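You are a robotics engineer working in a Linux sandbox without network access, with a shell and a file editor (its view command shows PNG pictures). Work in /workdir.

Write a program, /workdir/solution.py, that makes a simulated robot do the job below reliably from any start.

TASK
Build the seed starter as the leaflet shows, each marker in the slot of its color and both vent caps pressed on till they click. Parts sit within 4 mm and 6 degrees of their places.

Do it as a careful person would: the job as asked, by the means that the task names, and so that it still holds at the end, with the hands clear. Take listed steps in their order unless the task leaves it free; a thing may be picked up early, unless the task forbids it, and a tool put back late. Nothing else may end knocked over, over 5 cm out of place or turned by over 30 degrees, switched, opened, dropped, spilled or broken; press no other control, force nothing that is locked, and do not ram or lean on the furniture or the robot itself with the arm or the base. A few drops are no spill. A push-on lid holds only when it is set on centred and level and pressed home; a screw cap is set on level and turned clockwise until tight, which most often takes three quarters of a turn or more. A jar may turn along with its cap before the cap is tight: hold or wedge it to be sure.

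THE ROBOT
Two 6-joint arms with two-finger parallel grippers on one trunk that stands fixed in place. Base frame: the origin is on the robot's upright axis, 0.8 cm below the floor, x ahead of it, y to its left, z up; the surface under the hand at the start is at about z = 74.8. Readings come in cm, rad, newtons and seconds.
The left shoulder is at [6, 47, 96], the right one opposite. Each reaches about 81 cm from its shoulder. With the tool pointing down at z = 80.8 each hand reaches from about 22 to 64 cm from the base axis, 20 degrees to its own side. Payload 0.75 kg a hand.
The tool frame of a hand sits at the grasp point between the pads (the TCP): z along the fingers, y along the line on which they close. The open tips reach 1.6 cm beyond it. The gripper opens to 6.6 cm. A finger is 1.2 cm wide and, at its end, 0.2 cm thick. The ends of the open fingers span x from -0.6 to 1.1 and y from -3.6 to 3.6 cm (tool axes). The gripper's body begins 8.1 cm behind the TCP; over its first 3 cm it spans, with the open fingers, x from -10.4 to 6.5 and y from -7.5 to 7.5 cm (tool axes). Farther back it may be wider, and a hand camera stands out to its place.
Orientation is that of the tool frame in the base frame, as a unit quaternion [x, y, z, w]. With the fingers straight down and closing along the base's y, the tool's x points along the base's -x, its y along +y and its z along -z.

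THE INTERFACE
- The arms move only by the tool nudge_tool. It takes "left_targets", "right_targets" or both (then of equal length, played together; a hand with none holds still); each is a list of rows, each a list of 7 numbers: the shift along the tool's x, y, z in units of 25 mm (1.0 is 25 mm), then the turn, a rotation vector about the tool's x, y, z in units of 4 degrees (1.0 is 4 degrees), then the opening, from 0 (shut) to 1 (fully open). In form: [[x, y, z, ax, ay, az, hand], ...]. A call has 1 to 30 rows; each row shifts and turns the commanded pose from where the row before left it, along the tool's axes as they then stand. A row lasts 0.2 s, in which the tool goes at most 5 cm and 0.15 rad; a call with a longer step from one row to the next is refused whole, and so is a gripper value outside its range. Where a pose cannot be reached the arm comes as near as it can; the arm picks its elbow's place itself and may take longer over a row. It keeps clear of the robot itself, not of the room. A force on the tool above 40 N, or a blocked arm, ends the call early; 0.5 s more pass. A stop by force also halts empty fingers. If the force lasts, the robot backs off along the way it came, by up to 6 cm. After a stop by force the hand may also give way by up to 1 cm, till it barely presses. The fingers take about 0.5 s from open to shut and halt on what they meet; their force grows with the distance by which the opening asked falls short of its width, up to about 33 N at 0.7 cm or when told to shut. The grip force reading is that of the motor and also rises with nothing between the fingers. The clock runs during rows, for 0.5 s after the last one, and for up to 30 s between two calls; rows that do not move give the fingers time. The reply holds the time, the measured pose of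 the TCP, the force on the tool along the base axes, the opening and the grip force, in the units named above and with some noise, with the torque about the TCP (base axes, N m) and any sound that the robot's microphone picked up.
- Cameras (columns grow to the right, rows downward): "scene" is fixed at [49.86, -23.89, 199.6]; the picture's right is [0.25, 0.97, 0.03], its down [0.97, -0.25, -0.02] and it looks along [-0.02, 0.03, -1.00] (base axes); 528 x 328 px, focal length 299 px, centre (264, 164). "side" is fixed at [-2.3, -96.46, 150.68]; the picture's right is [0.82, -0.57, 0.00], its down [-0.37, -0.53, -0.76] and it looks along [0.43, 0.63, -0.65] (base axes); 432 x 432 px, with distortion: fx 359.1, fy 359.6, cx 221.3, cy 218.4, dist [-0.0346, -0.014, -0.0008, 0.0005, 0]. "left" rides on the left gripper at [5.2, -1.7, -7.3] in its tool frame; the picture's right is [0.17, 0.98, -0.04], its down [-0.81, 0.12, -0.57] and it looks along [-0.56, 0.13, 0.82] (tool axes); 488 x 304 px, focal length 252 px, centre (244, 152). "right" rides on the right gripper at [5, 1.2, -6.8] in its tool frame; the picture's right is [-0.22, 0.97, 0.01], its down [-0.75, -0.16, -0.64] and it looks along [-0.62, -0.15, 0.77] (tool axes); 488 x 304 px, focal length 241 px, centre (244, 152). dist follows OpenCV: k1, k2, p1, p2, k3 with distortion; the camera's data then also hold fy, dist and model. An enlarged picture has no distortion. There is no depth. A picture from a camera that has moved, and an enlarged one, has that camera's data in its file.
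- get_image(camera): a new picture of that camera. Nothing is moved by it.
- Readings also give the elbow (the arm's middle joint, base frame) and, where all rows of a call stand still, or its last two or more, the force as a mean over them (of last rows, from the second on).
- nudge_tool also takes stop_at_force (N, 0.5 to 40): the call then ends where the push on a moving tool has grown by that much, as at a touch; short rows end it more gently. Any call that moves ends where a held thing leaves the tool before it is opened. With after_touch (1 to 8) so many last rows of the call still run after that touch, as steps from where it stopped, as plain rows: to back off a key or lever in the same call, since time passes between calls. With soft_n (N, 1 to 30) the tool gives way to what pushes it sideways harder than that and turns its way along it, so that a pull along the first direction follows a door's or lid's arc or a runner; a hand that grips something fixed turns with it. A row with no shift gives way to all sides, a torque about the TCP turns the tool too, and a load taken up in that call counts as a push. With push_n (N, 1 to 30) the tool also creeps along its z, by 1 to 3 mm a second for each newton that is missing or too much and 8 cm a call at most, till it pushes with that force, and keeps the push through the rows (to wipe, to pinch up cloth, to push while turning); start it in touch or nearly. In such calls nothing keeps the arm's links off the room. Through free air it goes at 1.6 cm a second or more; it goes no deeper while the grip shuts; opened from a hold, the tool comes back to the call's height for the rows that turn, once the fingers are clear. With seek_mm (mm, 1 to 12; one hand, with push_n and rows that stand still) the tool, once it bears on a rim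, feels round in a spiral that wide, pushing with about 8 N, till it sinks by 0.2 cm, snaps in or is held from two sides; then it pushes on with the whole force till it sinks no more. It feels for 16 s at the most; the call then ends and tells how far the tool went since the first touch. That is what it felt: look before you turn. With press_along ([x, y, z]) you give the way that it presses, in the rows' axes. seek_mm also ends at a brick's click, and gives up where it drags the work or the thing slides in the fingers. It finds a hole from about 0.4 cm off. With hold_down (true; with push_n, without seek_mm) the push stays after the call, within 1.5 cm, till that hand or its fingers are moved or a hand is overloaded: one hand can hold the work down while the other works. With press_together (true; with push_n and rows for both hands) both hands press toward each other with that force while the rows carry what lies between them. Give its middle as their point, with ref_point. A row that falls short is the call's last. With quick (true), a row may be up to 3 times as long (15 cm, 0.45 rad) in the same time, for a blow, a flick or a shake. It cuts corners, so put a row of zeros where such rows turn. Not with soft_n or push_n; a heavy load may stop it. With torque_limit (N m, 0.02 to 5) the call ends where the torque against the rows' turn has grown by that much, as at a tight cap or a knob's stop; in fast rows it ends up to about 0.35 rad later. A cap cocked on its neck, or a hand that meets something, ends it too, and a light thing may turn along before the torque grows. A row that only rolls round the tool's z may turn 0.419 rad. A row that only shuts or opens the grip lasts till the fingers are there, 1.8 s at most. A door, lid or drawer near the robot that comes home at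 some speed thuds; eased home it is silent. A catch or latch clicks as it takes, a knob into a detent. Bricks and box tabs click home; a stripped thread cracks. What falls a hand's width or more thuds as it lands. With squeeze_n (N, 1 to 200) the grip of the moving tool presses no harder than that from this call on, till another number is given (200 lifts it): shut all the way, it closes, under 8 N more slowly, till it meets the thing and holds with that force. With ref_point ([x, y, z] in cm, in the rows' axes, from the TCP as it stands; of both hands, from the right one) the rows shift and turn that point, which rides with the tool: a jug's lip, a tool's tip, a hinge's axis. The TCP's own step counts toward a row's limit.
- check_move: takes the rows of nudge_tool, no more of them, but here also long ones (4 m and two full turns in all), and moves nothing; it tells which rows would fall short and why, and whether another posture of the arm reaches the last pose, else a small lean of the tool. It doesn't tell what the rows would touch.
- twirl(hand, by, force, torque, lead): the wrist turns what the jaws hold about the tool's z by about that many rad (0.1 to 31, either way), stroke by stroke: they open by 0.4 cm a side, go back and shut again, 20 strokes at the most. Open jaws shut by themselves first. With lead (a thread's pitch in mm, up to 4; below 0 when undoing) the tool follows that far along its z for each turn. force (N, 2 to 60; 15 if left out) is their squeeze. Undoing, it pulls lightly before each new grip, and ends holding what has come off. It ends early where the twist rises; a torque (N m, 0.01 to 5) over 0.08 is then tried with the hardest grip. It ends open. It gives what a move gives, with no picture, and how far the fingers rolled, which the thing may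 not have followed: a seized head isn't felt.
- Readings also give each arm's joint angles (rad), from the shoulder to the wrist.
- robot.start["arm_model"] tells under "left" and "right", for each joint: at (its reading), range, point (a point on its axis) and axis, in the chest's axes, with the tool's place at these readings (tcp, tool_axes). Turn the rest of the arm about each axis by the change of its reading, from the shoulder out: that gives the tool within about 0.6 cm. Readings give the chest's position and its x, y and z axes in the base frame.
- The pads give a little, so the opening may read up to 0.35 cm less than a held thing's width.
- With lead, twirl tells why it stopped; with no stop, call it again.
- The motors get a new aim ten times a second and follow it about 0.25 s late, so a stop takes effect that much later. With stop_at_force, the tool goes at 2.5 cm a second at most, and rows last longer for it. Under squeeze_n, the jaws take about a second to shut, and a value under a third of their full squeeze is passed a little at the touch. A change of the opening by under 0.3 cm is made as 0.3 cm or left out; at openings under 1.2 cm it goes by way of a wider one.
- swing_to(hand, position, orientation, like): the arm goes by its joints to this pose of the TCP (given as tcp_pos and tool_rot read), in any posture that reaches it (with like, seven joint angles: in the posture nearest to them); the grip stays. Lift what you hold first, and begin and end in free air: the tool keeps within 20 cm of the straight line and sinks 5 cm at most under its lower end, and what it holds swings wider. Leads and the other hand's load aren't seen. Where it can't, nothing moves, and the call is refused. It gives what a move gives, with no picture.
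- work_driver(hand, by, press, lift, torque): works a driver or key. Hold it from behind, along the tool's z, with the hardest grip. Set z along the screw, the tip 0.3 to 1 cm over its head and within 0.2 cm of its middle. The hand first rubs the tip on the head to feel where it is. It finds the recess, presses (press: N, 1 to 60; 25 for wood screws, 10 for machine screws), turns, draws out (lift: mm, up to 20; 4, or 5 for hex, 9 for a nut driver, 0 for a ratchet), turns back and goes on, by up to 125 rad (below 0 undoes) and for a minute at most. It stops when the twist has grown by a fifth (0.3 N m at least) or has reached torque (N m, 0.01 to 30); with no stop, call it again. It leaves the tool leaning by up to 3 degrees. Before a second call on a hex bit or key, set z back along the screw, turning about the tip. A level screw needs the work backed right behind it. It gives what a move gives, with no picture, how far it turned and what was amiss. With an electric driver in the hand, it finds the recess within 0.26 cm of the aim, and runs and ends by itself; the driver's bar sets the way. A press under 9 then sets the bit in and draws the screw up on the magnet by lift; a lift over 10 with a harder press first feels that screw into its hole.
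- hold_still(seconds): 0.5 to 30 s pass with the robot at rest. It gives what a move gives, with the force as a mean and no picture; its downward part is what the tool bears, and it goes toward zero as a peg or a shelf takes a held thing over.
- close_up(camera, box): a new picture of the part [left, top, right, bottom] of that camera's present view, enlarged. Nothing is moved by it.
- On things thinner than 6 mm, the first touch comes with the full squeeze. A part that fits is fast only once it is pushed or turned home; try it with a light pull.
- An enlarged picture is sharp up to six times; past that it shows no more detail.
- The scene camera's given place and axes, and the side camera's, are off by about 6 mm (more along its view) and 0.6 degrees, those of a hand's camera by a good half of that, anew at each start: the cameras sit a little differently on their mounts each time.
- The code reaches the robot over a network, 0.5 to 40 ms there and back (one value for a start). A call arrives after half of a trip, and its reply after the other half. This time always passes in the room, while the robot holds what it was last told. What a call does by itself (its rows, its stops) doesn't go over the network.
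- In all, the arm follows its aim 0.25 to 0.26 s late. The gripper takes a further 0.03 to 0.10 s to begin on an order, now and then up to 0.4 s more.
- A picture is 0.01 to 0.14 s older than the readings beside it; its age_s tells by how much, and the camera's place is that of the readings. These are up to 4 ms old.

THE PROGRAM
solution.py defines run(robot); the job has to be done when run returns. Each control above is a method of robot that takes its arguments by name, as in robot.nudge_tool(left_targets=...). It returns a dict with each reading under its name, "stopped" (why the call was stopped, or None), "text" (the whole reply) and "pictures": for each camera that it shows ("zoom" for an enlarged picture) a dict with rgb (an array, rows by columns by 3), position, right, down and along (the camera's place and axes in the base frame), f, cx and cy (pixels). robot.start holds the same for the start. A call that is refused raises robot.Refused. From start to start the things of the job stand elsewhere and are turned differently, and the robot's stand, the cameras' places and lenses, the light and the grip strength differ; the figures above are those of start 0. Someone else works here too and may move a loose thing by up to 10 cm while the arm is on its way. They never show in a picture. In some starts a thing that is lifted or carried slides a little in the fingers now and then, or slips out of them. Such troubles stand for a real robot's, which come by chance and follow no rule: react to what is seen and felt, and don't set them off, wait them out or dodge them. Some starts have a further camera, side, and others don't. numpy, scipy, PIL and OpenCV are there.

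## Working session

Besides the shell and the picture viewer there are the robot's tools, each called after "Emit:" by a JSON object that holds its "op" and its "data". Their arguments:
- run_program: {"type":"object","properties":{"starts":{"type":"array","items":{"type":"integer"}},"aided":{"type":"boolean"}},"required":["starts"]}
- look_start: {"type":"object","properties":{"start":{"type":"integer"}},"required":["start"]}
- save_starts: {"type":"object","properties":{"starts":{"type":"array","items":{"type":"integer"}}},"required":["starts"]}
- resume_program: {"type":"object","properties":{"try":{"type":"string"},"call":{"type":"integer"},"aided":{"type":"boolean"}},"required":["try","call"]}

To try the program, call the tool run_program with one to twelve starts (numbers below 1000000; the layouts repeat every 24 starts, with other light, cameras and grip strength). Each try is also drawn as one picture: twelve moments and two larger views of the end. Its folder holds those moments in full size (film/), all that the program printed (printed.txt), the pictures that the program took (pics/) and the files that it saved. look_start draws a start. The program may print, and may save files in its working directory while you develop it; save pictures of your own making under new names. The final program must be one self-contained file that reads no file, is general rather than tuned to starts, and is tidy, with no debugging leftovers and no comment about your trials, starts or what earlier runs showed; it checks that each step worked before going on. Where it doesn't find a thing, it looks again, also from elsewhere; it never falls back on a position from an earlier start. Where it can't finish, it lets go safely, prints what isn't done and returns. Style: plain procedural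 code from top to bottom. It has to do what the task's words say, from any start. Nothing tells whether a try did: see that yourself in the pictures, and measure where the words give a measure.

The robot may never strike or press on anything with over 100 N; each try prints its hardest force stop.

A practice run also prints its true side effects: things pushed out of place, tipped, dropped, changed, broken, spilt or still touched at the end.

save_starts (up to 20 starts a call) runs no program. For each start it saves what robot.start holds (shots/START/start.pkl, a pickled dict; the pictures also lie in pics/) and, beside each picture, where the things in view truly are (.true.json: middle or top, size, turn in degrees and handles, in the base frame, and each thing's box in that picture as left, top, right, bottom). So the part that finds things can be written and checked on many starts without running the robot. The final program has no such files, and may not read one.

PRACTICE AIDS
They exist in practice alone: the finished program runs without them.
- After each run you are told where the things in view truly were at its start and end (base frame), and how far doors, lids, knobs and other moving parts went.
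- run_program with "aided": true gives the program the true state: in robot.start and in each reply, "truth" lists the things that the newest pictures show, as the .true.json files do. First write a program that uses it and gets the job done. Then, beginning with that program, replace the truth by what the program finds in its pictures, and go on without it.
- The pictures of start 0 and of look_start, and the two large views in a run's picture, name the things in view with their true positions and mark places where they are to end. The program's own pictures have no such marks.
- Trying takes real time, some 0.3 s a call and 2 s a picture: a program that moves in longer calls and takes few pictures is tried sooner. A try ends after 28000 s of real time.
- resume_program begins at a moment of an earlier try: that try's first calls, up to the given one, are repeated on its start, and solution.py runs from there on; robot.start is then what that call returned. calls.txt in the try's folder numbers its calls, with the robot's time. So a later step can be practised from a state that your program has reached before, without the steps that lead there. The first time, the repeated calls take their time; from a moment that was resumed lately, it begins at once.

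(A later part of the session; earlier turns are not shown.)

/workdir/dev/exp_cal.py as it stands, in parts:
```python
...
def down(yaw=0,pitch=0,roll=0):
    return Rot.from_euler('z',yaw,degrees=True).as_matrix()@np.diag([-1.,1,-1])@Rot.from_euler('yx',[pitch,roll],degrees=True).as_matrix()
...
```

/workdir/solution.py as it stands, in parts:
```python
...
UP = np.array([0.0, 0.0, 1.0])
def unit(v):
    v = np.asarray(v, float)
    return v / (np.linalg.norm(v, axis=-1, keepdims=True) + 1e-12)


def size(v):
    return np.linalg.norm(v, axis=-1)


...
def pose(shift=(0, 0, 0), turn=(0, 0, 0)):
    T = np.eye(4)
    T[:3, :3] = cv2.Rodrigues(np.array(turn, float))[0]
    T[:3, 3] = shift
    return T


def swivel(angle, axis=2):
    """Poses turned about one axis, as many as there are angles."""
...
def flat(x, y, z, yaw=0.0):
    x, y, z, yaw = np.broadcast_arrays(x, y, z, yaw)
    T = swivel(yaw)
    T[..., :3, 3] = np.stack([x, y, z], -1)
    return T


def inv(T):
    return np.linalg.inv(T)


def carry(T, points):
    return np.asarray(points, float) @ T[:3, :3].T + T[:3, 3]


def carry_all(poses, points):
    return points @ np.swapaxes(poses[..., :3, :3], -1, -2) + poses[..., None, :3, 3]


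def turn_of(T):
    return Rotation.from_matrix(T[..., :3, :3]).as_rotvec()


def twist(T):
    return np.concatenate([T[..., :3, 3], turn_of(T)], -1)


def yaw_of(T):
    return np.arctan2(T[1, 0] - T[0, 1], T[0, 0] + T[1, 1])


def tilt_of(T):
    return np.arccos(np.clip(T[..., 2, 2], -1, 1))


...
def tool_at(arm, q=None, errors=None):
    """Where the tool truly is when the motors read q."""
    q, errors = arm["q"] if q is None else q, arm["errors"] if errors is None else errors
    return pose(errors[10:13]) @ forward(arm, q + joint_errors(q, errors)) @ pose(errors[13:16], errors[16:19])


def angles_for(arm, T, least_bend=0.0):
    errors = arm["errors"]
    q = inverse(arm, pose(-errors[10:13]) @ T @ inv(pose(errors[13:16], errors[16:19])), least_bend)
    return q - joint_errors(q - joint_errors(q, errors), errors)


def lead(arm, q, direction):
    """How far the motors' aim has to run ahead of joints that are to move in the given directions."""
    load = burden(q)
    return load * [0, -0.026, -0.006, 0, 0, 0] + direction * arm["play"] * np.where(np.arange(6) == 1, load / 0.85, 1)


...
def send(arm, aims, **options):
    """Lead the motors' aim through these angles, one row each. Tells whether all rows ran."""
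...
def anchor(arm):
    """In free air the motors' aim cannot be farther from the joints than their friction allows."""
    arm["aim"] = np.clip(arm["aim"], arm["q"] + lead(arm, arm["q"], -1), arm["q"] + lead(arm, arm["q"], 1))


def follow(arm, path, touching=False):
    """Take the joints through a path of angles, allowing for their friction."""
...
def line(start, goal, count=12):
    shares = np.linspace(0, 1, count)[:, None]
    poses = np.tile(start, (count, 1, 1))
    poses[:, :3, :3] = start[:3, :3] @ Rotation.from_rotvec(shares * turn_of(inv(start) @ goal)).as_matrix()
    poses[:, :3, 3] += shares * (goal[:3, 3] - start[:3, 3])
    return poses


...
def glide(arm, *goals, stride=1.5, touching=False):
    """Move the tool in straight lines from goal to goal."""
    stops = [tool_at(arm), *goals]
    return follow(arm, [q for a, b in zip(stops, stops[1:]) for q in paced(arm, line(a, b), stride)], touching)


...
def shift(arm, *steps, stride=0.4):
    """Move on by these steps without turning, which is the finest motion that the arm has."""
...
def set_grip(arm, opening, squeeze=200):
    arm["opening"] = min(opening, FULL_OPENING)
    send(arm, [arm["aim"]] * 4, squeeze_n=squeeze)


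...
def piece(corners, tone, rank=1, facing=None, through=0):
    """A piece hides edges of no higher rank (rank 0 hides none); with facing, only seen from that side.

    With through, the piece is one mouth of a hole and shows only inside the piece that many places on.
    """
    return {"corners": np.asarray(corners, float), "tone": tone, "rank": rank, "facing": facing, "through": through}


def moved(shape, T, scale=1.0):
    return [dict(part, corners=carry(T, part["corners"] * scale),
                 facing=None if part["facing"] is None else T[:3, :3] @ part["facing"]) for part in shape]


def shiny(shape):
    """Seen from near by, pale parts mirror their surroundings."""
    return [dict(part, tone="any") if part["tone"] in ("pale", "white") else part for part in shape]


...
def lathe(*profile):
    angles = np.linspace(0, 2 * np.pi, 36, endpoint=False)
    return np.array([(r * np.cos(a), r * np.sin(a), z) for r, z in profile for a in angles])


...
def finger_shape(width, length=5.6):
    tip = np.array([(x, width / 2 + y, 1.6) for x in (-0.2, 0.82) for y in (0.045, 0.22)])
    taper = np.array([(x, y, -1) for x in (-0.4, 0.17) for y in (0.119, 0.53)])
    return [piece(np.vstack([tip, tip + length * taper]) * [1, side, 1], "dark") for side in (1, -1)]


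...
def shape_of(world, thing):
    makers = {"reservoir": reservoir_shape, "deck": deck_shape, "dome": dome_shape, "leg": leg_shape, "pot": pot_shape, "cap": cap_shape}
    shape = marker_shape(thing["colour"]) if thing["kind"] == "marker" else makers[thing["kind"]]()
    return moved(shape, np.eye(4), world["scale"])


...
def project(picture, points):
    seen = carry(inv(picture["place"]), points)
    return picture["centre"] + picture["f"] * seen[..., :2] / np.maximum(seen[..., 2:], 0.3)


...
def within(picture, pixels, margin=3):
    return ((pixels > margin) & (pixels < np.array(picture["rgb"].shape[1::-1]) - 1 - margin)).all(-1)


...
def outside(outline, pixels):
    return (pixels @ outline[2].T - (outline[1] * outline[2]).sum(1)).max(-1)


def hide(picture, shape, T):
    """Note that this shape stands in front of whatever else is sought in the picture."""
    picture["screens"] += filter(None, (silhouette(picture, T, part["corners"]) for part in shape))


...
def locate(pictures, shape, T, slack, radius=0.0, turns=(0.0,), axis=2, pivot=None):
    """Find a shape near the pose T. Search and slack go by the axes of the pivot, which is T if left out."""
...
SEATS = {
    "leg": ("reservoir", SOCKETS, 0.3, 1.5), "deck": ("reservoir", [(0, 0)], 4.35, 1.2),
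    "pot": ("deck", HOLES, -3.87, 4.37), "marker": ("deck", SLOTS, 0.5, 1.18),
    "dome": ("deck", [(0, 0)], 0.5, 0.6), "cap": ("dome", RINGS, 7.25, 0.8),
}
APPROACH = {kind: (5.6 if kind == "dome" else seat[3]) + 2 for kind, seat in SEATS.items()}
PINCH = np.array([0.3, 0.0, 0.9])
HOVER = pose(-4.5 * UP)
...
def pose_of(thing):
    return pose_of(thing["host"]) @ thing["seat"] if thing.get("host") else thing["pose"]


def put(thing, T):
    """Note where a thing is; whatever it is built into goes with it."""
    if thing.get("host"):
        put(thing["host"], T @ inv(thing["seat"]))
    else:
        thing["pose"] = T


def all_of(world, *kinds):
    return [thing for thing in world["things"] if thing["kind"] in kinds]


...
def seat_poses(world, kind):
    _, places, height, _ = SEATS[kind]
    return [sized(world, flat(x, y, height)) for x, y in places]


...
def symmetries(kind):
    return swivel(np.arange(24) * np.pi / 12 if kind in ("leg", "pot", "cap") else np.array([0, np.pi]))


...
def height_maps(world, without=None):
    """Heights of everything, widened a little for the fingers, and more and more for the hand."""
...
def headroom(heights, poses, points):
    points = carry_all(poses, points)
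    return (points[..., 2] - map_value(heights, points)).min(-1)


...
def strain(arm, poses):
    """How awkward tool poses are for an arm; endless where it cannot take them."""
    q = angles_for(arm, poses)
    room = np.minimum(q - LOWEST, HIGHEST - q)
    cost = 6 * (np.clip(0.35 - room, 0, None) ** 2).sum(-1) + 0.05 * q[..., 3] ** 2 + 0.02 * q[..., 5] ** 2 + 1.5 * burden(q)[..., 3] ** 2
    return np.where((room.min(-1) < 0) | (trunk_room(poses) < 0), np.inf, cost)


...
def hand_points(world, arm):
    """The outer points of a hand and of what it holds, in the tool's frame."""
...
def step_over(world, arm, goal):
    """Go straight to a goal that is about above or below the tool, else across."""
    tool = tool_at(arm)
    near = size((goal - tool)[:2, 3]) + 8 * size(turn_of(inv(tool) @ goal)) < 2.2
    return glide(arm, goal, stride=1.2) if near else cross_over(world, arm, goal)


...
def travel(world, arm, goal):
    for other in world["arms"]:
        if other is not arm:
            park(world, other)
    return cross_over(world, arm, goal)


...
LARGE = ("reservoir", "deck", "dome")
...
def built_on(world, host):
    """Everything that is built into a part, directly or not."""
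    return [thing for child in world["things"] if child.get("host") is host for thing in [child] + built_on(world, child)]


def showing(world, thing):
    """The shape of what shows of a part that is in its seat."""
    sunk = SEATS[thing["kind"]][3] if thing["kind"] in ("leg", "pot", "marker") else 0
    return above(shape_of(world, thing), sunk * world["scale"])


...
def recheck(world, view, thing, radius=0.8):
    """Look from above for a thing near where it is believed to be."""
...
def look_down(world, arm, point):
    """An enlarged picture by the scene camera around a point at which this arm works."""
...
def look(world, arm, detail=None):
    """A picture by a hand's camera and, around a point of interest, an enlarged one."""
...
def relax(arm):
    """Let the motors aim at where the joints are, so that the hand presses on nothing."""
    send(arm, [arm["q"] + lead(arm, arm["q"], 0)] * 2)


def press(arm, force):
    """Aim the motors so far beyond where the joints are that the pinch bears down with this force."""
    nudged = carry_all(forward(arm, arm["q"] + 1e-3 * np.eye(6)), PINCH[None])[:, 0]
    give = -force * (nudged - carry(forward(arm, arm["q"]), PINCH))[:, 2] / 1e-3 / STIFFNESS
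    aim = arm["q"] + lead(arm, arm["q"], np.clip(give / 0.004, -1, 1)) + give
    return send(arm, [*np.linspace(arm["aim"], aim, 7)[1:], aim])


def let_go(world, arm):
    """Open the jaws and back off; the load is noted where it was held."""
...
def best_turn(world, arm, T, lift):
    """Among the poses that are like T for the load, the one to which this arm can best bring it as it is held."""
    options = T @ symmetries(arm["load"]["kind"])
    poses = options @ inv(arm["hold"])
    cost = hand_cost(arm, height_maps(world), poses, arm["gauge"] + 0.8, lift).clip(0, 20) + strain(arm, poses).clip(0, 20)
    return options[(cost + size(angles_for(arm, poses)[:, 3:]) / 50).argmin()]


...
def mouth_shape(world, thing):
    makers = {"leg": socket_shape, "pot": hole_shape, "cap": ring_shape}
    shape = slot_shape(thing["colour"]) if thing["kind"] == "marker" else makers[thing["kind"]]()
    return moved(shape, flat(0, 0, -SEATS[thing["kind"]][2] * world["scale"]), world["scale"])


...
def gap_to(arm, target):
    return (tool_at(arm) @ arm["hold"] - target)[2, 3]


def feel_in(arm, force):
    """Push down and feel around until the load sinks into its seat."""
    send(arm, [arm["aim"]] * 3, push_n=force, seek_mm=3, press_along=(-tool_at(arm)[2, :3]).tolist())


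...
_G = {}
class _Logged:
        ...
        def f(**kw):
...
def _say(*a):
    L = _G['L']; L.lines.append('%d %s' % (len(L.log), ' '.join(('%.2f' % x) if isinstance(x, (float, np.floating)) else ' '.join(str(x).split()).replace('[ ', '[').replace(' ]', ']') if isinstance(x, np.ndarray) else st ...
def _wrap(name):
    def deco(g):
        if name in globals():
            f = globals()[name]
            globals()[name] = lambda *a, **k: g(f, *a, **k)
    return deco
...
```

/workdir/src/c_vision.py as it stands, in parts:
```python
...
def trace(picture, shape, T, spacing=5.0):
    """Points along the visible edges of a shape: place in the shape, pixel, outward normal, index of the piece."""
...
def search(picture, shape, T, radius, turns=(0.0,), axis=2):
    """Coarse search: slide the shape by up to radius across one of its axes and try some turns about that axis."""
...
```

```bash
cd /workdir && ./ed <<'E'
ed('b','''    return [piece(lathe((1.55, 0), (1.55, 1.17), (1.35, 1.37)), "white")]''',
'''    return [piece(lathe((1.55, 0), (1.55, 1.17), (1.35, 1.37)), "pale"), piece(lathe((1.48, 1.3)), "white", 2)]''',
('''    """Seen from near by''','''def above'''),'''    """Seen from near by, pale parts mirror their surroundings, so that only their outline tells."""
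    return [dict(part, tone="any") if part["tone"] == "pale" else part for part in shape if part["tone"] != "white"]


''')
ed('a',('def anchor(arm):','def line('),'''def follow(arm, path, touching=False, start=None):
    """Take the joints through a path of angles, allowing for their friction. A miss in free air corrects later aims."""
    at, aims = arm["q"] if start is None else start, []
    for q in path:
        moving = abs(q - at) > 0.0015
        arm["direction"], at = np.where(moving, np.sign(q - at), arm["direction"]), np.where(moving, q, at)
        aims.append(q + lead(arm, q, arm["direction"]))
    done = send(arm, aims + aims[-1:])
    if done and not touching:
        miss = arm["q"] - path[-1]
        arm["aim"] = arm["aim"] + 0.6 * miss / max(1, abs(miss).max() / 0.025)
    return done


''',
'''    arm["heard"], arm["parked"] = "", False
''','''    arm["parked"] = False
''',
'''        arm["heard"] += reply["text"].lower()
''','''        arm["sounds"] += re.findall(r"\\b(?:snap|click|pop)\\b", "".join(re.findall("heard.*", reply["text"])))
''',
'''            arm["aim"] = arm["q"] + lead(arm, arm["q"], 0)
''','''            arm["aim"], arm["direction"] = arm["q"] + lead(arm, arm["q"], 0), 0
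''',
'"gauge": 0.0, "parked": False}','"gauge": 0.0, "parked": False, "direction": 0, "sounds": []}',
'import itertools\n','import itertools\nimport re\n')
ed('g',('def hide_built','def forget'),'''def with_pots(world, host):
    """The shape of a part with the pots that are in it, which sit true enough to go by."""
    pots = [pot for pot in all_of(world, "pot") if pot.get("host") is host]
    return shape_of(world, host) + [part for pot in pots for part in moved(shape_of(world, pot)[1:], pot["seat"])]


def hide_built(world, picture, host):
    for thing in built_on(world, host):
        if thing["kind"] != "pot":
            hide(picture, showing(world, thing), pose_of(thing))


''','found = locate([view], shape_of(world, thing), T, (radius','found = locate([view], with_pots(world, thing), T, (radius',
'''key=lambda found: found["count"] * found["share"])["pose"]) @ arm["bracket"]
''','''key=lambda found: found["count"] * found["share"])["pose"]) @ arm["bracket"]
    arm["view"] = dict(picture, place=arm["mount"])
''')
ed('i',('def inspect_load','def relax'),'''def holding(arm):
    return arm["width"] > max(arm["gauge"] - 0.6, 0.25 * arm["gauge"])


def merit(found):
    return found["count"] * (2 - 1 / max(found["share"], 0.1))


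def inspect_load(world, arm, pictures, sunk=False):
    """Measure how the load sits in the fingers; from then on it hides what lies behind it in these pictures."""
    tool, shape = tool_at(arm), shiny((showing if sunk else shape_of)(world, arm["load"]))
    pinch, slack = tool @ pose(PINCH), np.array([0.08, 0.025, 0.06, 0.012, 0.05, 0.012])
    found = locate(pictures, shape, tool @ arm["hold"], slack, pivot=pinch)
    if arm["load"]["kind"] != "marker":
        slid = locate(pictures, shape, tool @ arm["hold"], 5 * slack, 1, np.arange(-0.4, 0.41, 0.05), 1, pinch)
        found = slid if slid["count"] * slid["share"] > 1.4 * found["count"] * found["share"] else found
    elif not sunk:
        swung = [locate(pictures, shape, pinch @ swivel(turn, 1) @ pose(-PINCH) @ arm["hold"], slack, pivot=pinch) for turn in np.arange(-0.56, 0.6, 0.08)]
        found = max([found] + [other for other in swung if merit(other) > 1.05 * merit(found) + 2], key=merit)
    if found["share"] > 0.4:
        arm["hold"] = inv(tool) @ found["pose"]
    for picture in pictures:
        hide(picture, shape, tool @ arm["hold"])
    return holding(arm) and found["share"] > 0.4


''',
'''    send(arm, [arm["q"] + lead(arm, arm["q"], 0)] * 2)
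''','''    arm["direction"] = 0
    send(arm, [arm["q"] + lead(arm, arm["q"], 0)] * 2)
''',
'''    if not plan["width"] - 0.6 < arm["width"] < plan["width"] + 0.3:''','''    arm["gauge"] = plan["width"]
    if not holding(arm) or arm["width"] > arm["gauge"] + 0.3:''',
'load=thing, gauge=plan["width"], hold','load=thing, sounds=[], hold',
('def seat_from_hand','def gap_to'),'''def spot_host(world, picture, host, seat):
    """Measure with a hand's camera the part that has this seat. Gives its level pose as that arm sees it, or None."""
    T = pose_of(host)
    hide_built(world, picture, host)
    found = locate([picture], with_pots(world, host), T, (1, 1, 0.2, 0.008, 0.008, 0.03), 1.5, pivot=T @ pose(seat[:3, 3]))
    return flat(*carry(found["pose"], seat[:3, 3]), yaw_of(found["pose"])) @ pose(-seat[:3, 3]) if found["share"] > 0.4 else None


def seat_from_hand(world, arm, host, seat, sunk=False):
    """Measure a small load and its seat with the hand's camera. Gives the seat's pose as this arm sees it, or None."""
    thing = arm["load"]
    wide, near = look(world, arm, carry(pose_of(host) @ seat, (SEATS[thing["kind"]][3] + 0.8) * UP))
    unscreened = dict(near, screens=[])
    T = spot_host(world, wide, host, seat) if inspect_load(world, arm, [wide, near], sunk) or sunk else None
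    if T is None:
        return None
    put(host, raised(T, (pose_of(host) - T)[2, 3]))
    hide_built(world, near, host)
    mouth = mouth_shape(world, thing)
    found = locate([near], mouth, T @ seat, (0.1, 0.1, 0.04, 0.001, 0.001, 0.003))
    target = found["pose"] if found["share"] > 0.5 else T @ seat
    gaping = sunk and thing["kind"] == "marker" and locate([unscreened], mouth[-1:], target, [0.001] * 6)["share"] > 0.6
    return None if gaping else target


def scout(world, plan):
    """A large part will hide its seat from the hand that holds it, so that hand has a look at the seat beforehand."""
    arm, host = plan["arm"], all_of(world, SEATS[plan["thing"]["kind"]][0])[0]
    views = raised(plan["place"] @ symmetries(plan["thing"]["kind"]) @ plan["grip"], 2) @ HOVER
    view = views[strain(arm, views).argmin()]
    view = next((T for T in (view @ pose((4, 0, -5)), view @ pose((2, 0, -2))) if np.isfinite(strain(arm, T))), view)
    T = spot_host(world, look(world, arm)[0], host, np.eye(4)) if travel(world, arm, view) else None
    arm["offset"] = np.eye(4) if T is None else T @ inv(pose_of(host))


def seat_from_above(world, arm, host, seat):
    """Measure a large load, and make sure from above that its seat has stayed. Gives the seat's pose as this arm sees it, or None."""
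    if not inspect_load(world, arm, look(world, arm)):
        return None
    held, before = tool_at(arm) @ arm["hold"], pose_of(host)
    picture = look_down(world, arm, before[:3, 3])
    hide(picture, [dict(part, corners=part["corners"] * 1.04) for part in shape_of(world, arm["load"])], held)
    if not recheck(world, picture, host):
        return None
    if apart(before, pose_of(host)) < 0.4:
        put(host, before)
    return arm["offset"] @ pose_of(host) @ seat


''',
('def miss_of','def open_seats'),'''def miss_of(arm, target):
    return twist(inv(target) @ tool_at(arm) @ arm["hold"])


def home_in(world, arm, foot, mouth, tolerance):
    """Bring the foot, a pose in the tool's frame, a little way through the mouth.

    The hand comes down again and again along one slanting way, on which no joint turns back, till it stops right over the mouth.
    """
    goal = mouth @ inv(foot)
    reach = carry(goal, -arm["links"][2] * UP) - arm["shoulder"]
    outward = unit(reach * [1, 1, 0])
    sinking = outward * max(0, reach[2]) / size(reach[:2]) - UP
    way, drift = sinking + (outward + np.cross(UP, outward)) / 3, sinking + 0.12 * outward
    if not step_over(world, arm, pose(-1.3 * sinking) @ goal):
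        return False
    for attempt, height in enumerate([0.8] + [0.35] * 11):
        start, *path = (angles_for(arm, pose(-height * drift - back * way) @ goal) for back in (0, 0.5, 1, 1, 0.67, 0.33, 0))
        if not follow(arm, path, start=start):
            return False
        left = (tool_at(arm) @ foot - mouth)[:3, 3]
        if size(left + left[2] * drift) < tolerance + 0.005 * attempt and 0.1 < left[2] < 0.6:
            done = shift(arm, (left[2] + 0.55) * sinking)
            _say('   pecks', attempt + 1, 'bite', twist(inv(mouth) @ tool_at(arm) @ foot)[:3], arm["force"].round())
            return done
        if attempt > 1 and size(left) > 1.2:
            break
    _say('   NOT HOMED', attempt, left)
    return False


def lower_into(world, arm, target):
    """Set the load into its seat; if it lands on the rim, feel for the way in. Tells whether it is down."""
    kind = arm["load"]["kind"]
    depth = SEATS[kind][3] * world["scale"]
    if not (step_over(world, arm, raised(target, APPROACH[kind]) @ inv(arm["hold"]))
            and home_in(world, arm, arm["hold"], raised(target, depth), 0.15 if kind == "pot" else 0.055)):
        return False
    if gap_to(arm, target) < depth - 0.25:
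        glide(arm, raised(target, -0.4) @ inv(arm["hold"]), stride=0.7, touching=True)
        _say('   down', miss_of(arm, target)[:3], arm["force"].round())
    for attempt in range(0 if kind == "marker" else 3):
        level = gap_to(arm, target)
        if holding(arm) and (level > GAPS[kind] or (kind, attempt) == ("dome", 0)):
            feel_in(arm, 10)
            _say('   felt', miss_of(arm, target), arm["force"].round())
            if gap_to(arm, target) > level - 0.15:
                break
    return holding(arm) and gap_to(arm, target) < GAPS[kind]


def lookout(world, arm, host, seat):
    """A tool pose near the seat at which the load leaves the seat, or the part that has it, in view."""
    thing, target = arm["load"], pose_of(host) @ seat
    goal = raised(target, APPROACH[thing["kind"]]) @ inv(arm["hold"])
    x, y = np.mgrid[-7:7.1, -7:7.1:0.5].reshape(2, -1)
    offsets = carry(swivel(yaw_of(target)), np.c_[x, y, 0 * x])
    options = flat(*offsets.T) @ goal
    cost = strain(arm, options).clip(0, 20) / 4
    if thing["kind"] in LARGE:
        cost += size(offsets - 7 * unit((arm["shoulder"] - goal[:3, 3]) * [1, 1, 0])) / 10 - size(offsets).clip(0, 7) / 5
    else:
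        view = dict(arm["view"], screens=[])
        hide(view, finger_shape(arm["gauge"], 7.5) + moved(shape_of(world, thing), arm["hold"]), np.eye(4))
        pixels = project(view, carry_all(inv(options) @ target, np.vstack([part["corners"][::3] for part in mouth_shape(world, thing)])))
        shown = np.all([within(view, pixels, 15)] + [outside(screen, pixels) > 6 for screen in view["screens"]], axis=0)
        cost += 0.08 * size(offsets) - shown.mean(1) - 0.05 * (thing["kind"] == "marker") * np.sign(seat[1, 3]) * offsets @ pose_of(host)[:3, 1]
    goal = options[cost.argmin()]
    return raised(goal, max(0, 0.8 - headroom(height_maps(world)[1], goal, hand_points(world, arm))))


def line_up(world, arm, host, seat):
    """Hold the load near its seat and measure both. Gives the seat's pose as this arm sees it, or None."""
    target, measure = None, seat_from_above if arm["load"]["kind"] in LARGE else seat_from_hand
    for _ in range(3):
        before = pose_of(host) @ seat @ inv(arm["hold"])
        if not (holding(arm) and step_over(world, arm, lookout(world, arm, host, seat))):
            return None
        target = measure(world, arm, host, seat)
        if target is None:
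            recheck(world, look_down(world, arm, pose_of(host)[:3, 3]), host, 12)
        elif apart(before, target @ inv(arm["hold"])) < 1:
            break
    return target


def is_seated(world, arm, host, seat, target):
    """Before letting go, make sure by sight that the load is down in its seat."""
    kind = arm["load"]["kind"]
    if kind in LARGE:
        inspect_load(world, arm, look(world, arm))
    else:
        target = seat_from_hand(world, arm, host, seat, sunk=True)
    _say('   seated', target is not None and miss_of(arm, target))
    return target is not None and gap_to(arm, target) < GAPS[kind] + 0.1 and size(miss_of(arm, target)[:2]) < (0.9 if kind in LARGE else 0.5)


def confirm(world, arm, thing, host, seat):
    """Measure a part that the hand has let go, if need be from more sides. Tells whether it is in this seat."""
    start, kind = tool_at(arm), thing["kind"]
    shape = shiny(showing(world, thing))
    for aside in (3.5, -3.5, 0) if kind == "marker" else (0, 3.5, -3.5):
        view = raised(start, abs(aside) / 3) @ pose((0, aside, 0))
        if aside and not (np.isfinite(strain(arm, view)) and glide(arm, view)):
            continue
        picture = look(world, arm)[0]
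        slack = (0.3, 0.3, 0.3, 0.04, 0.04, 0.04)
        found = max((locate([picture], shape, thing["pose"] @ swivel(turn, 0), slack, radius)
                     for turn, radius in [(0, 0), (0, 0.7)] + [(-0.08, 0), (0.08, 0)] * (kind == "marker")), key=merit)
        hide(picture, shape, found["pose"])
        T = arm["offset"] @ pose_of(host) if kind in LARGE else spot_host(world, picture, host, seat)
        if found["share"] > 0.45 and T is not None:
            miss = inv(T @ seat) @ found["pose"]
            _say('   confirm', found["share"], miss[:3, 3], tilt_of(miss))
            if size(miss[:2, 3]) < (1.0 if kind in LARGE else 0.5) and miss[2, 3] < 0.6 and tilt_of(miss) < 0.2:
                thing["pose"] = found["pose"]
                return True
    return False


def press_home(world, arm, cap, host, seat):
    """Press a cap with the shut fingertips. Tells whether it has clicked and has not popped off again."""
    opening, lookout_pose = arm["opening"], tool_at(arm)
    for _ in range(3):
        tip = np.array([0.3 - np.clip(5 * lookout_pose[2, 0], -0.5, 0.5), 0, 1.6])
        top = pose(carry(cap["pose"], 1.37 * world["scale"] * UP))
        set_grip(arm, 0.0)
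        if home_in(world, arm, pose(tip, -turn_of(lookout_pose)), top, 0.1):
            for force in (8, 13, 18, 23, 28, 32):
                if (force > 8 and arm["sounds"][-1:] not in ([], ["pop"])) or not press(arm, force) or carry(tool_at(arm), tip)[2] < top[2, 3] - 1.1:
                    break
                _say('   pressed', carry(tool_at(arm), tip) - top[:3, 3], arm["force"].round())
        relax(arm)
        glide(arm, raised(tool_at(arm), 1.5))
        arm["opening"] = opening
        glide(arm, lookout_pose)
        if not confirm(world, arm, cap, host, seat):
            break
        if arm["sounds"][-1:] not in ([], ["pop"]):
            break
    return arm["sounds"][-1:] not in ([], ["pop"])


def place(world, arm, number):
    """Build the load into the seat with this number. Tells whether that worked."""
    thing, kind = arm["load"], arm["load"]["kind"]
    host = all_of(world, SEATS[kind][0])[0]
    for x, y in SCATTER[:None if kind == "marker" else 6]:
        seat = inv(pose_of(host)) @ best_turn(world, arm, pose_of(host) @ seat_poses(world, kind)[number], APPROACH[kind])
        target = line_up(world, arm, host, seat)
        if target is None:
            return False
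        if lower_into(world, arm, target @ flat(x, y, 0)) and is_seated(world, arm, host, seat, target):
            let_go(world, arm)
            done = confirm(world, arm, thing, host, seat) and (kind != "cap" or press_home(world, arm, thing, host, seat))
            if done:
                thing.update(host=host, seat=seat, number=number)
            return done
        relax(arm)
        glide(arm, raised(tool_at(arm), max(0, APPROACH[kind] - gap_to(arm, target))), stride=0.9)
    return False


''',
'''    if arm["load"] and (arm["width"] < arm["gauge"] - 0.6 or not (inspect_load(world, arm, look(world, arm)) or arm["width"] > 0.2)):
''','''    if not holding(arm):
''',
'''    arm = plan["arm"]
    done = (pick''','''    arm = plan["arm"]
    if plan["thing"]["kind"] in LARGE and plan["number"] is not None:
        scout(world, plan)
    done = (pick''',
'SQUEEZE = {"pot": 12}\n','''SQUEEZE = {"pot": 14}
# How far above its seat a part may come to rest and still be in, and the offsets of one try after another.
GAPS = {"leg": 0.4, "deck": 0.35, "pot": 0.4, "marker": 0.7, "dome": 0.25, "cap": 0.5}
SCATTER = 0.1 * np.array([(0, 0), (0, 0), (1, 0), (-1, 0), (0, 0.8), (0, -0.8), (0, 0), (2, 0), (-2, 0), (1, 0.8), (-1, -0.8),
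                          (-1, 0.8), (1, -0.8), (3, 0), (-3, 0), (0, 1.6), (0, -1.6)])
''',
'''size(angles_for(arm, poses)[:, 3:]) / 50).argmin()]''','''size(turn_of(inv(tool_at(arm)) @ poses)) / 10).argmin()]''')
ed('a','def raised(','''def apart(a, b):
    """How far two poses differ, in cm at the edge of a large part."""
    return size(twist(inv(a) @ b) * [1, 1, 1, 12, 12, 12])


def raised(''')
ed('z',"'press_cap', 'confirm')","'press_home')",
"if not (who == 'inspect_load' and a[1] and size(twist(inv(L.fits[-2]['r']['pose']) @ r['pose'])) < .12): _say(","if who not in ('inspect_load', '<genexpr>'): _say(",
"def _snap(world):","""@_wrap('inspect_load')
def _(f, world, arm, *a):
    h = arm['hold']; n = len(_G['L'].fits); r = f(world, arm, *a); d = twist(inv(h) @ arm['hold']); F = _G['L'].fits
    k = min(range(n, len(F)), key=lambda k: abs(F[k]['r']['pose'] - tool_at(arm) @ arm['hold']).sum())
    _say('    fit#%d' % k, 'load' if k == n else 'SLID', F[k]['r']['share'], F[k]['r']['count'], d[:3], np.degrees(d[3:]).round(1)); return r
def _snap(world):""",
"if k != 'robot'} for a in","if k not in ('robot', 'view')} for a in")
E
sed -i "s/;take_readings(a,a\['robot'\].start);anchor(a)/;take_readings(a,a['robot'].start);a['view']=dict(make_picture(a['robot'].get_image(camera=a['side'])['pictures'][a['side']]),place=a['mount'])/" mk; ./mk; grep -n "anchor(" solution.py
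```

```text
(no output)
```

Emit:
{"op": "run_program", "data": {"starts": [1,2,6,8,10,11], "aided": true}}

```text
start 1: the program ran to its end; ended at 1437 s after 981 calls; force stops 0; side effects: none; picture: runs/030_start1/film.png
truly, at the start (base frame, cm): water reservoir middle [55.4, -1.9, 75.2], turned 21.0 degrees; deck leg middle [45.5, -17.0, 76.2], turned -149.0 degrees; deck leg middle [38.4, -14.7, 76.2], turned -141.0 degrees; deck leg middle [39.0, -39.8, 76.2], turned -147.0 degrees; deck leg middle [38.0, -32.1, 76.2], turned -177.0 degrees; pot deck middle [64.5, 32.2, 75.0], turned -69.0 degrees; sown pot middle [33.6, 25.9, 76.7], turned 4.0 degrees; tomato marker middle [44.8, -36.7, 77.2], turned -69.0 degrees; sown pot middle [47.1, 26.7, 76.7], turned -57.0 degrees; squash marker middle [40.5, -25.6, 77.2], turned -69.0 degrees; sown pot middle [29.0, 38.0, 76.7], turned -142.0 degrees; basil marker middle [47.4, -44.2, 77.2], turned -69.0 degrees; sown pot middle [48.4, 17.0, 76.7], turned 171.0 degrees; carrot marker middle [41.9, -29.3, 77.2], turned -69.0 degrees; sown pot middle [36.5, 14.7, 76.7], turned -12.0 degrees; radish marker middle [45.9, -40.5, 77.2], turned -69.0 degrees
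truly, at the end (base frame, cm): water reservoir middle [44.8, -3.6, 75.2], turned 20.0 degrees; deck leg middle [36.3, -10.3, 76.6], turned 137.0 degrees; deck leg middle [34.0, -3.8, 76.6], turned -133.0 degrees; deck leg middle [53.2, 3.0, 76.6], turned -45.0 degrees; deck leg middle [55.6, -3.4, 76.6], turned -133.0 degrees; pot deck middle [44.8, -3.5, 79.1], turned -160.0 degrees; sown pot middle [37.8, -2.5, 77.1], turned -79.0 degrees; tomato marker middle [53.2, -8.0, 81.0], turned 20.0 degrees; sown pot middle [43.6, -0.5, 77.1], turned -79.0 degrees; squash marker middle [47.2, -10.1, 81.0], turned 20.0 degrees; sown pot middle [39.9, -8.9, 77.1], turned 101.0 degrees; basil marker middle [40.9, -11.9, 81.0], turned 20.0 degrees; sown pot middle [49.7, 1.9, 77.1], turned 173.0 degrees; carrot marker middle [48.7, 4.9, 81.0], turned 20.0 degrees; sown pot middle [52.1, -4.6, 77.1], turned -7.0 degrees; radish marker middle [42.6, 2.7, 81.0], turned 20.0 degrees

start 2: the program ran to its end; ended at 566 s after 438 calls; force stops 0; side effects: ss pot4 on the floor; picture: runs/030_start2/film.png
truly, at the start (base frame, cm): water reservoir middle [44.3, -9.4, 76.0], turned -110.0 degrees; deck leg middle [37.9, -52.7, 77.0], turned 111.0 degrees; deck leg middle [31.4, -1.4, 77.0], turned -83.0 degrees; deck leg middle [26.9, -25.6, 77.0], turned -137.0 degrees; deck leg middle [35.9, -26.1, 77.0], turned -24.0 degrees; pot deck middle [66.0, 20.7, 75.8], turned 1.0 degrees; sown pot middle [40.2, 8.8, 77.5], turned -101.0 degrees; tomato marker middle [32.7, -42.6, 78.0], turned -105.0 degrees; sown pot middle [35.1, 30.2, 77.5], turned 158.0 degrees; squash marker middle [35.7, -31.3, 78.0], turned -105.0 degrees; sown pot middle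 [31.7, 17.2, 77.5], turned -30.0 degrees; basil marker middle [30.5, -50.0, 78.0], turned -105.0 degrees; sown pot middle [61.4, -16.8, 77.5], turned 52.0 degrees; carrot marker middle [34.7, -35.0, 78.0], turned -105.0 degrees; sown pot middle [31.3, 6.8, 77.5], turned 161.0 degrees; radish marker middle [31.5, -46.3, 78.0], turned -103.0 degrees
truly, at the end (base frame, cm): water reservoir middle [43.3, -8.2, 76.0], turned -99.0 degrees; deck leg middle [41.5, 2.2, 77.4], turned 126.0 degrees; deck leg middle [48.1, 1.1, 77.4], turned -80.0 degrees; deck leg middle [38.5, -17.6, 77.4], turned -38.0 degrees; deck leg middle [45.0, -18.6, 77.4], turned -18.0 degrees; pot deck middle [43.4, -8.4, 79.9], turned -99.0 degrees; sown pot middle [45.6, -15.0, 77.9], turned -141.0 degrees; tomato marker middle [32.7, -42.6, 78.0], turned -105.0 degrees; sown pot middle [41.2, -1.8, 77.9], turned 90.0 degrees; squash marker middle [35.7, -31.3, 78.0], turned -105.0 degrees; sown pot middle [40.1, -8.0, 77.9], turned -69.0 degrees; basil marker middle [30.5, -50.0, 78.0], turned -105.0 degrees; sown pot middle [39.1, -14.0, 77.9], turned 44.0 degrees; carrot marker middle [34.7, -35.0, 78.0], turned -105.0 degrees; sown pot middle [47.9, 32.0, 2.7], turned -90.0 degrees; radish marker middle [31.5, -46.3, 78.0], turned -103.0 degrees

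start 6: the program ran to its end; ended at 1280 s after 936 calls; force stops 0; side effects: ss pot4 is still touched; picture: runs/030_start6/film.png
truly, at the start (base frame, cm): water reservoir middle [47.6, 4.3, 75.7], turned -110.0 degrees; deck leg middle [38.1, -28.8, 76.8], turned -152.0 degrees; deck leg middle [59.9, -4.2, 76.8], turned 46.0 degrees; deck leg middle [26.1, -26.5, 76.8], turned 68.0 degrees; deck leg middle [25.2, -17.4, 76.8], turned 34.0 degrees; pot deck middle [71.3, 37.4, 75.5], turned 178.0 degrees; sown pot middle [37.4, 20.5, 77.3], turned 75.0 degrees; tomato marker middle [31.0, -28.6, 77.9], turned -108.0 degrees; sown pot middle [54.2, 24.6, 77.3], turned -5.0 degrees; squash marker middle [35.0, -16.1, 77.9], turned -108.0 degrees; sown pot middle [47.1, 36.3, 77.3], turned -115.0 degrees; basil marker middle [28.0, -36.8, 77.9], turned -108.0 degrees; sown pot middle [46.1, 26.4, 77.3], turned -90.0 degrees; carrot marker middle [33.6, -20.3, 77.9], turned -108.0 degrees; sown pot middle [49.8, 51.5, 77.3], turned 66.0 degrees; radish marker middle [29.3, -32.7, 77.9], turned -108.0 degrees
truly, at the end (base frame, cm): water reservoir middle [38.3, 1.9, 75.7], turned -100.0 degrees; deck leg middle [40.0, -9.8, 77.2], turned -90.0 degrees; deck leg middle [32.6, -8.5, 77.2], turned 71.0 degrees; deck leg middle [44.0, 12.3, 77.2], turned 101.0 degrees; pot deck middle [38.4, 1.8, 80.1], turned 79.0 degrees; sown pot middle [43.4, 8.0, 77.8], turned 56.0 degrees; tomato marker middle [31.0, -28.6, 77.9], turned -108.0 degrees; sown pot middle [42.1, 1.1, 77.8], turned -17.0 degrees; squash marker middle [35.0, -16.1, 77.9], turned -108.0 degrees; sown pot middle [36.1, 9.5, 77.8], turned -77.0 degrees; basil marker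 middle [28.0, -36.8, 77.9], turned -108.0 degrees; sown pot middle [33.2, -4.5, 77.8], turned -118.0 degrees; carrot marker middle [33.6, -20.3, 77.9], turned -108.0 degrees; sown pot middle [6.0, 27.9, 85.6], turned -9.0 degrees; radish marker middle [29.3, -32.7, 77.9], turned -108.0 degrees; sown pot middle [40.8, -6.0, 77.8], turned 70.0 degrees

start 8: the program ran to its end; ended at 1246 s after 950 calls; force stops 0; side effects: none; picture: runs/030_start8/film.png
truly, at the start (base frame, cm): water reservoir middle [48.0, 0.6, 75.2], turned 70.0 degrees; deck leg middle [66.0, -8.4, 76.2], turned 91.0 degrees; deck leg middle [63.1, -4.2, 76.2], turned -112.0 degrees; deck leg middle [45.3, -23.3, 76.2], turned 169.0 degrees; deck leg middle [27.1, -15.5, 76.2], turned 146.0 degrees; pot deck middle [67.1, 28.9, 75.0], turned 174.0 degrees; sown pot middle [31.7, 18.9, 76.7], turned -94.0 degrees; tomato marker middle [28.8, -34.2, 77.2], turned -103.0 degrees; sown pot middle [49.8, 26.7, 76.7], turned 62.0 degrees; squash marker middle [32.0, -22.7, 77.2], turned -106.0 degrees; sown pot middle [34.4, 8.6, 76.7], turned 105.0 degrees; basil marker middle [26.6, -41.9, 77.2], turned -106.0 degrees; sown pot middle [36.1, 31.0, 76.7], turned 0.0 degrees; carrot marker middle [31.0, -26.6, 77.2], turned -106.0 degrees; sown pot middle [39.8, 20.6, 76.7], turned -75.0 degrees; radish marker middle [27.7, -38.1, 77.2], turned -106.0 degrees
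truly, at the end (base frame, cm): water reservoir middle [37.1, -0.8, 75.2], turned 79.0 degrees; deck leg middle [35.6, 9.9, 76.6], turned 158.0 degrees; deck leg middle [42.3, 8.7, 76.6], turned -57.0 degrees; deck leg middle [38.5, -11.5, 76.6], turned 178.0 degrees; pot deck middle [37.0, -0.7, 79.2], turned 79.0 degrees; sown pot middle [41.6, 5.0, 77.1], turned -92.0 degrees; tomato marker middle [29.3, -5.8, 81.0], turned -101.0 degrees; sown pot middle [40.4, -1.3, 77.1], turned 34.0 degrees; squash marker middle [30.3, 0.6, 81.1], turned -100.0 degrees; sown pot middle [39.1, -7.7, 77.1], turned 96.0 degrees; basil marker middle [31.3, 6.9, 81.0], turned 79.0 degrees; sown pot middle [34.7, 6.3, 77.1], turned 34.0 degrees; carrot marker middle [42.7, -8.4, 81.1], turned 79.0 degrees; sown pot middle [32.5, -6.5, 77.1], turned -88.0 degrees; radish marker middle [43.5, -1.9, 81.1], turned 79.0 degrees; sown pot middle [33.6, -0.1, 77.1], turned 95.0 degrees

start 10: the program ran to its end; ended at 1167 s after 835 calls; force stops 0; side effects: none; picture: runs/030_start10/film.png
truly, at the start (base frame, cm): water reservoir middle [53.7, -4.3, 75.9], turned 5.0 degrees; deck leg middle [28.1, -4.4, 77.0], turned 173.0 degrees; deck leg middle [46.1, -35.0, 77.0], turned -37.0 degrees; deck leg middle [58.5, -19.6, 77.0], turned -146.0 degrees; deck leg middle [43.4, -42.3, 77.0], turned -15.0 degrees; pot deck middle [58.5, 38.0, 75.7], turned -114.0 degrees; sown pot middle [41.1, 45.4, 77.5], turned -17.0 degrees; tomato marker middle [35.0, -34.9, 78.0], turned -89.0 degrees; sown pot middle [35.8, 20.8, 77.5], turned 112.0 degrees; squash marker middle [34.8, -22.7, 78.0], turned -89.0 degrees; sown pot middle [50.7, 10.8, 77.5], turned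 56.0 degrees; basil marker middle [34.9, -43.0, 78.0], turned -89.0 degrees; sown pot middle [35.7, 33.2, 77.5], turned 33.0 degrees; carrot marker middle [34.9, -26.7, 78.0], turned -89.0 degrees; sown pot middle [35.4, 10.6, 77.5], turned -76.0 degrees; radish marker middle [34.8, -38.9, 78.0], turned -89.0 degrees
truly, at the end (base frame, cm): water reservoir middle [40.4, -7.3, 75.9], turned 1.0 degrees; deck leg middle [30.0, -11.0, 77.4], turned -62.0 degrees; deck leg middle [50.9, -3.6, 77.4], turned -124.0 degrees; deck leg middle [29.9, -4.0, 77.4], turned -11.0 degrees; pot deck middle [40.5, -7.3, 80.0], turned -179.0 degrees; sown pot middle [47.0, -3.6, 77.9], turned -111.0 degrees; tomato marker middle [47.2, -14.3, 81.9], turned -179.0 degrees; sown pot middle [40.4, -3.8, 77.9], turned 134.0 degrees; squash marker middle [40.7, -14.5, 81.9], turned -179.0 degrees; sown pot middle [33.9, -10.9, 77.9], turned 46.0 degrees; basil marker middle [34.1, -14.1, 81.9], turned -179.0 degrees; sown pot middle [33.9, -3.9, 77.9], turned 3.0 degrees; carrot marker middle [47.0, -0.4, 81.9], turned -179.0 degrees; sown pot middle [47.1, -10.7, 77.9], turned -80.0 degrees; radish marker middle [40.4, -0.5, 81.9], turned -179.0 degrees; sown pot middle [40.5, -10.8, 77.9], turned -134.0 degrees

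start 11: the program ran to its end; ended at 416 s after 323 calls; force stops 1, the hardest at 43 N; side effects: none; picture: runs/030_start11/film.png
truly, at the start (base frame, cm): water reservoir middle [44.3, -4.0, 75.5], turned 3.0 degrees; deck leg middle [48.6, -23.9, 76.5], turned 99.0 degrees; deck leg middle [64.3, 2.9, 76.5], turned 52.0 degrees; deck leg middle [46.3, -30.0, 76.5], turned 64.0 degrees; deck leg middle [46.8, -37.6, 76.5], turned -124.0 degrees; pot deck middle [53.4, 34.9, 75.3], turned 112.0 degrees; sown pot middle [29.5, 16.4, 77.0], turned -175.0 degrees; tomato marker middle [37.9, -23.7, 77.5], turned -82.0 degrees; sown pot middle [39.0, 17.5, 77.0], turned -45.0 degrees; squash marker middle [37.3, -19.7, 77.5], turned -82.0 degrees; sown pot middle [39.4, 35.5, 77.0], turned 154.0 degrees; basil marker middle [39.9, -39.5, 77.5], turned -82.0 degrees; sown pot middle [28.9, 29.9, 77.0], turned 49.0 degrees; carrot marker middle [39.3, -35.5, 77.5], turned 98.0 degrees; sown pot middle [41.2, 29.2, 77.0], turned -70.0 degrees; radish marker middle [39.1, -31.5, 77.5], turned 98.0 degrees
truly, at the end (base frame, cm): water reservoir middle [41.8, -2.8, 75.5], turned 24.0 degrees; deck leg middle [33.8, -10.0, 76.9], turned 108.0 degrees; deck leg middle [52.3, 12.6, 74.7], turned 29.0 degrees; deck leg middle [31.0, -3.8, 76.9], turned 75.0 degrees; deck leg middle [52.6, -1.8, 76.9], turned -150.0 degrees; pot deck middle [54.0, 35.5, 75.3], turned 115.0 degrees; sown pot middle [29.5, 16.4, 77.0], turned -175.0 degrees; tomato marker middle [37.9, -23.7, 77.5], turned -82.0 degrees; sown pot middle [39.0, 17.5, 77.0], turned -45.0 degrees; squash marker middle [37.3, -19.7, 77.5], turned -82.0 degrees; sown pot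 middle [39.4, 35.5, 77.0], turned 154.0 degrees; basil marker middle [39.9, -39.5, 77.5], turned -82.0 degrees; sown pot middle [28.9, 29.9, 77.0], turned 49.0 degrees; carrot marker middle [39.3, -35.5, 77.5], turned 98.0 degrees; sown pot middle [41.2, 29.2, 77.0], turned -70.0 degrees; radish marker middle [39.1, -31.5, 77.5], turned 98.0 degrees
```

```bash
cd /workdir && cat > s <<'E'
#!/usr/bin/env python3
"""s RUN : one paragraph per start"""
import sys,glob,re
for d in sorted(glob.glob('/workdir/runs/%s*'%sys.argv[1].replace('_','_start')) if '_' not in sys.argv[1] else ['/workdir/runs/'+sys.argv[1].replace('_','_start')],key=lambda d:int(d.split('start')[1])):
    o=[d.split('start')[1]+':']
    for l in open(d+'/trace.txt'):
        w=l.split()
        if len(w)<2:continue
        if w[1]=='PICK' and w[2]!='FAILED':o.append(' '+w[2][:3]+w[3][0].upper()+('>' if w[-1]=='None' else ''));at=w[0]
        elif w[1]=='pecks':o.append('.')
        elif w[1]=='felt':o.append('f')
        elif w[1]=='pressed':o.append('p')
        elif w[1]=='SURVEY':o.append(' |'+('' if w[2]=='22' else w[2]))
        elif w[1]=='NOT':o.append('[nohome@%s]'%w[0])
        elif w[1]=='seated' and w[2]=='False':o.append('[unseated@%s]'%w[0])
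        elif 'FAILED' in l:o.append('[%s!@%s]'%(w[1],w[0]))
        elif 'SLID' in l:o.append('s')
        elif w[1]=='TEXT':
            if 'heard' in l:o.append('(%s)'%re.findall(r'heard: ([^|\n]*)',l)[0].strip())
            if 'left the tool' in l:o.append('[SLIP@%s]'%w[0])
            elif 'limit' in l:o.append('[%sN@%s]'%(re.findall(r'at (\d+) N',l)[0],w[0]))
            elif 'reach' in l:o.append('[reach@%s]'%w[0])
            elif not re.search('heard|sank|the (left|right) :',l):o.append('[%s@%s]'%(' '.join(w[2:12]),w[0]))
        elif w[1]=='END':o.append(' '+w[3]+'s')
        elif 'Error' in l or 'REFUSED' in l:o.append(l[:150])
    print(''.join(o),open(d+'/printed.txt').read()[:100].strip())
E
chmod +x s; ./s 030
```

```text
1: | | | legR> capR> resR> | legR.f legR. legR.fss.f legR.f | decL. | potR. potL.[unseated@338].[unseated@353].[unseated@367].[unseated@381].[unseated@396].[unseated@411][place!@413] | potL. potL.f.f potL. potL.[unseated@535].[unseated@548].[unseated@561]. potL.fs | oraR..s... pinR.. redR. yelR. bluRs.. limRs. | domR.ff | capL..pp(snap)p capR..p(snap)p | 1804s 
2: | | | resR> | legR.ff legR.f legR.f legR.ff | decLs. | potR. potR. potR[SLIP@311][place!@311](thud) |21 potL. potL. potL. |21 |21 |21 |21 660s 
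6: | | | potL> resR> | legL[place!@136] | legR.f legR. legR.ff legL. | decLs. | potL.[unseated@326].[unseated@339].[unseated@352]. potL. potL.[unseated@411].[unseated@424].[unseated@437].[unseated@450]. potL.[unseated@487]s.[unseated@500].[unseated@513].[unseated@526].[unseated@539].[unseated@552][place!@554] | potL.[unseated@591].[unseated@604].[unseated@618].[unseated@631].[unseated@644].[unseated@657][place!@659] | potL.[unseated@696].[unseated@709].[unseated@723].[unseated@736].[unseated@749].[unseated@762][place!@764] | potL. potL.[place!@829] |21 potL(thud)....f. |21 1437s 
8: | | | potR> resR> | legR. legR.f legR.f legR. | decL. | potR. potL. potL. potL. potL. potL. | bluR.. pinR. limR.sss. redR. oraRss[nohome@607]s.sss.sss..s.s. yelRssss. | domR.f | capLss[place!@814] | capL[PICK!@838] | capL..pp(snap)p capR...p(snap)p | 1521s 
10: | | | legL> capR> capL> resR> | legR.f.ff legR.ffss.fs legR. legRss.f | decL. | potR. potR. potL. potL. potL. potL.f | oraR.. pinRsss. bluRs. limR. redR. yelR. | domR.f | capR..pp(snap)p capL[PICK!@772] | capL..(snap)p | 1449s 
11: | | | | resL> | legLs.s[place!@164]s[43N@170] | legR. legRss[place!@226] | legR.f legR.f | | 472s 
```

```bash
cd /workdir && python3 - <<'E'
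from PIL import Image
import glob
ims=[Image.open(sorted(glob.glob(f'runs/030_start{s}/film/*'))[-1]) for s in (1,8,10)]
print(sorted(glob.glob('runs/030_start1/film/*'))[-3:],ims[0].size)
E
W=110 ./t 030_1 "^33[0-9] " 8; W=110 ./t 030_2 "PICK pot" 60 | sed -n '26,36p'; W=110 ./t 030_11 "PICK leg" 22;  W=110 ./t 030_6 "^81[0-9] " 16
```

```text
['runs/030_start1/film/09_1025s.png', 'runs/030_start1/film/10_1270s.png', 'runs/030_start1/film/11_1437s.png'] (640, 400)
330 fit#153 load .97 192 [-.06 -.02 .01] [-.1 .3 .1]
330 fit#155 spot_host .48 110 [.1 -.13 -.28] [.1 .1 .4]
330 fit#156 hand .10 9 [-.05 -.16 -.03] [0 0 0]
335 pecks 2 bite [.08 .03 -.25] [-5 7 1]
336 down [.05 .02 -.2] [-6 7 4]
338 fit#157 load .72 234 [.02 -.01 .02] [0 -.2 0]
338 fit#159 spot_host .36 72 [-.09 -.63 -.04] [-.1 .3 1]
338 seated False
295 pecks 2 bite [.03 .18 -.53] [-4 -5 1]
296 down [.04 .03 -.18] [1 -1 4]
298 fit#135 load .68 217 [-.11 -.05 .03] [-.5 .9 0]
298 fit#137 spot_host .68 239 [.05 -.04 -.03] [-.4 -.2 0]
298 fit#138 hand .72 18 [.04 .08 .01] [0 0 0]
298 seated [-.04 -.07 -.14 -.01 .01 0]
302 fit#141 spot_host .66 265 [-.03 .07 -.03] [-.4 -.1 0]
302 confirm .77 [-.13 -.01 -.03] .03
302 place ok
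302 PICK pot right [31 7] lean .13 w 4.65 to 1
304 fit#142 spot .72 63 [.02 -.07 -.09] [-.2 .3 0]
128 PICK leg left [64 3] lean 1.00 w 1.33 to 3
130 fit#56 spot .67 29 [-.43 .63 -.18] [-.1 .1 0]
133 fit#57 spot .69 35 [.13 -.16 -.09] [0 0 0]
136 picked width 1.15
138 fit#59 SLID .84 36 [.03 -.19 -.19] [3.2 3.4 -.2]
141 fit#60 load .73 68 [-.03 .04 .01] [.1 0 0]
141 fit#62 spot_host .73 189 [.3 .29 -.34] [.4 .5 .4]
141 fit#63 hand .41 47 [.08 -.08 -.02] [0 0 0]
147 pecks 3 bite [-.03 -.02 -.48] [-7 4 5]
148 down [.11 -.1 .04] [-8 6 6]
150 fit#65 SLID .55 59 [-.41 .87 .58] [18.7 11.2 1.1]
150 fit#66 spot_host .80 44 [.16 .11 -.07] [-.1 .3 -.4]
150 fit#67 hand .00 0 [0 0 0] [0 0 0]
150 seated [-.36 .61 .38 .32 .19 .03]
155 fit#68 load .43 38 [-.06 -.22 .04] [-3 .3 -.6]
155 fit#70 spot_host .29 7 [-.17 -.06 0] [0 0 0]
156 fit#71 recheck .90 294 [-.35 -.51 -.01] [0 0 -.4]
159 fit#72 load .41 35 [-.01 -.04 .01] [-.4 .2 -.1]
159 fit#74 spot_host .30 6 [.26 .11 -.01] [0 0 0]
160 fit#75 recheck .92 295 [0 0 0] [0 0 -.1]
163 fit#76 load .38 31 [0 0 0] [0 0 0]
164 fit#78 recheck .91 294 [0 0 0] [0 0 0]
810 fit#391 spot_host .68 96 [-.02 .02 -.36] [.2 -.2 -.2]
810 confirm .99 [.04 0 -.07] .02
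810 place ok
810 PICK pot left [47 20] lean .13 w 5.24 to 1
812 fit#392 spot .97 115 [-.02 -.09 -.2] [-.3 .3 0]
814 fit#393 spot .95 144 [-.03 -.02 .04] [-.1 .1 0]
816 picked width 5.09
818 fit#394 load .95 140 [.14 .08 .05] [.2 -.4 0]
821 fit#396 load .90 207 [-.02 -.02 .03] [-.1 .1 0]
821 fit#398 spot_host .46 131 [-.49 .29 -.01] [.4 .1 .2]
821 fit#399 hand .20 25 [.01 -.1 -.01] [0 0 0]
826 pecks 2 bite [.06 .03 -.38] [-5 9 1]
827 down [.37 .42 -.01] [1 -2 5]
829 place FAILED
840 SURVEY 21 reservoir(38,2) leg(37,14) leg(33,-9) leg(40,-10) leg(44,12) deck(38,2) pot(41,-6) pot(42,1) pot
840 PICK pot left [38 23] lean .13 w 5.24 to 0
```

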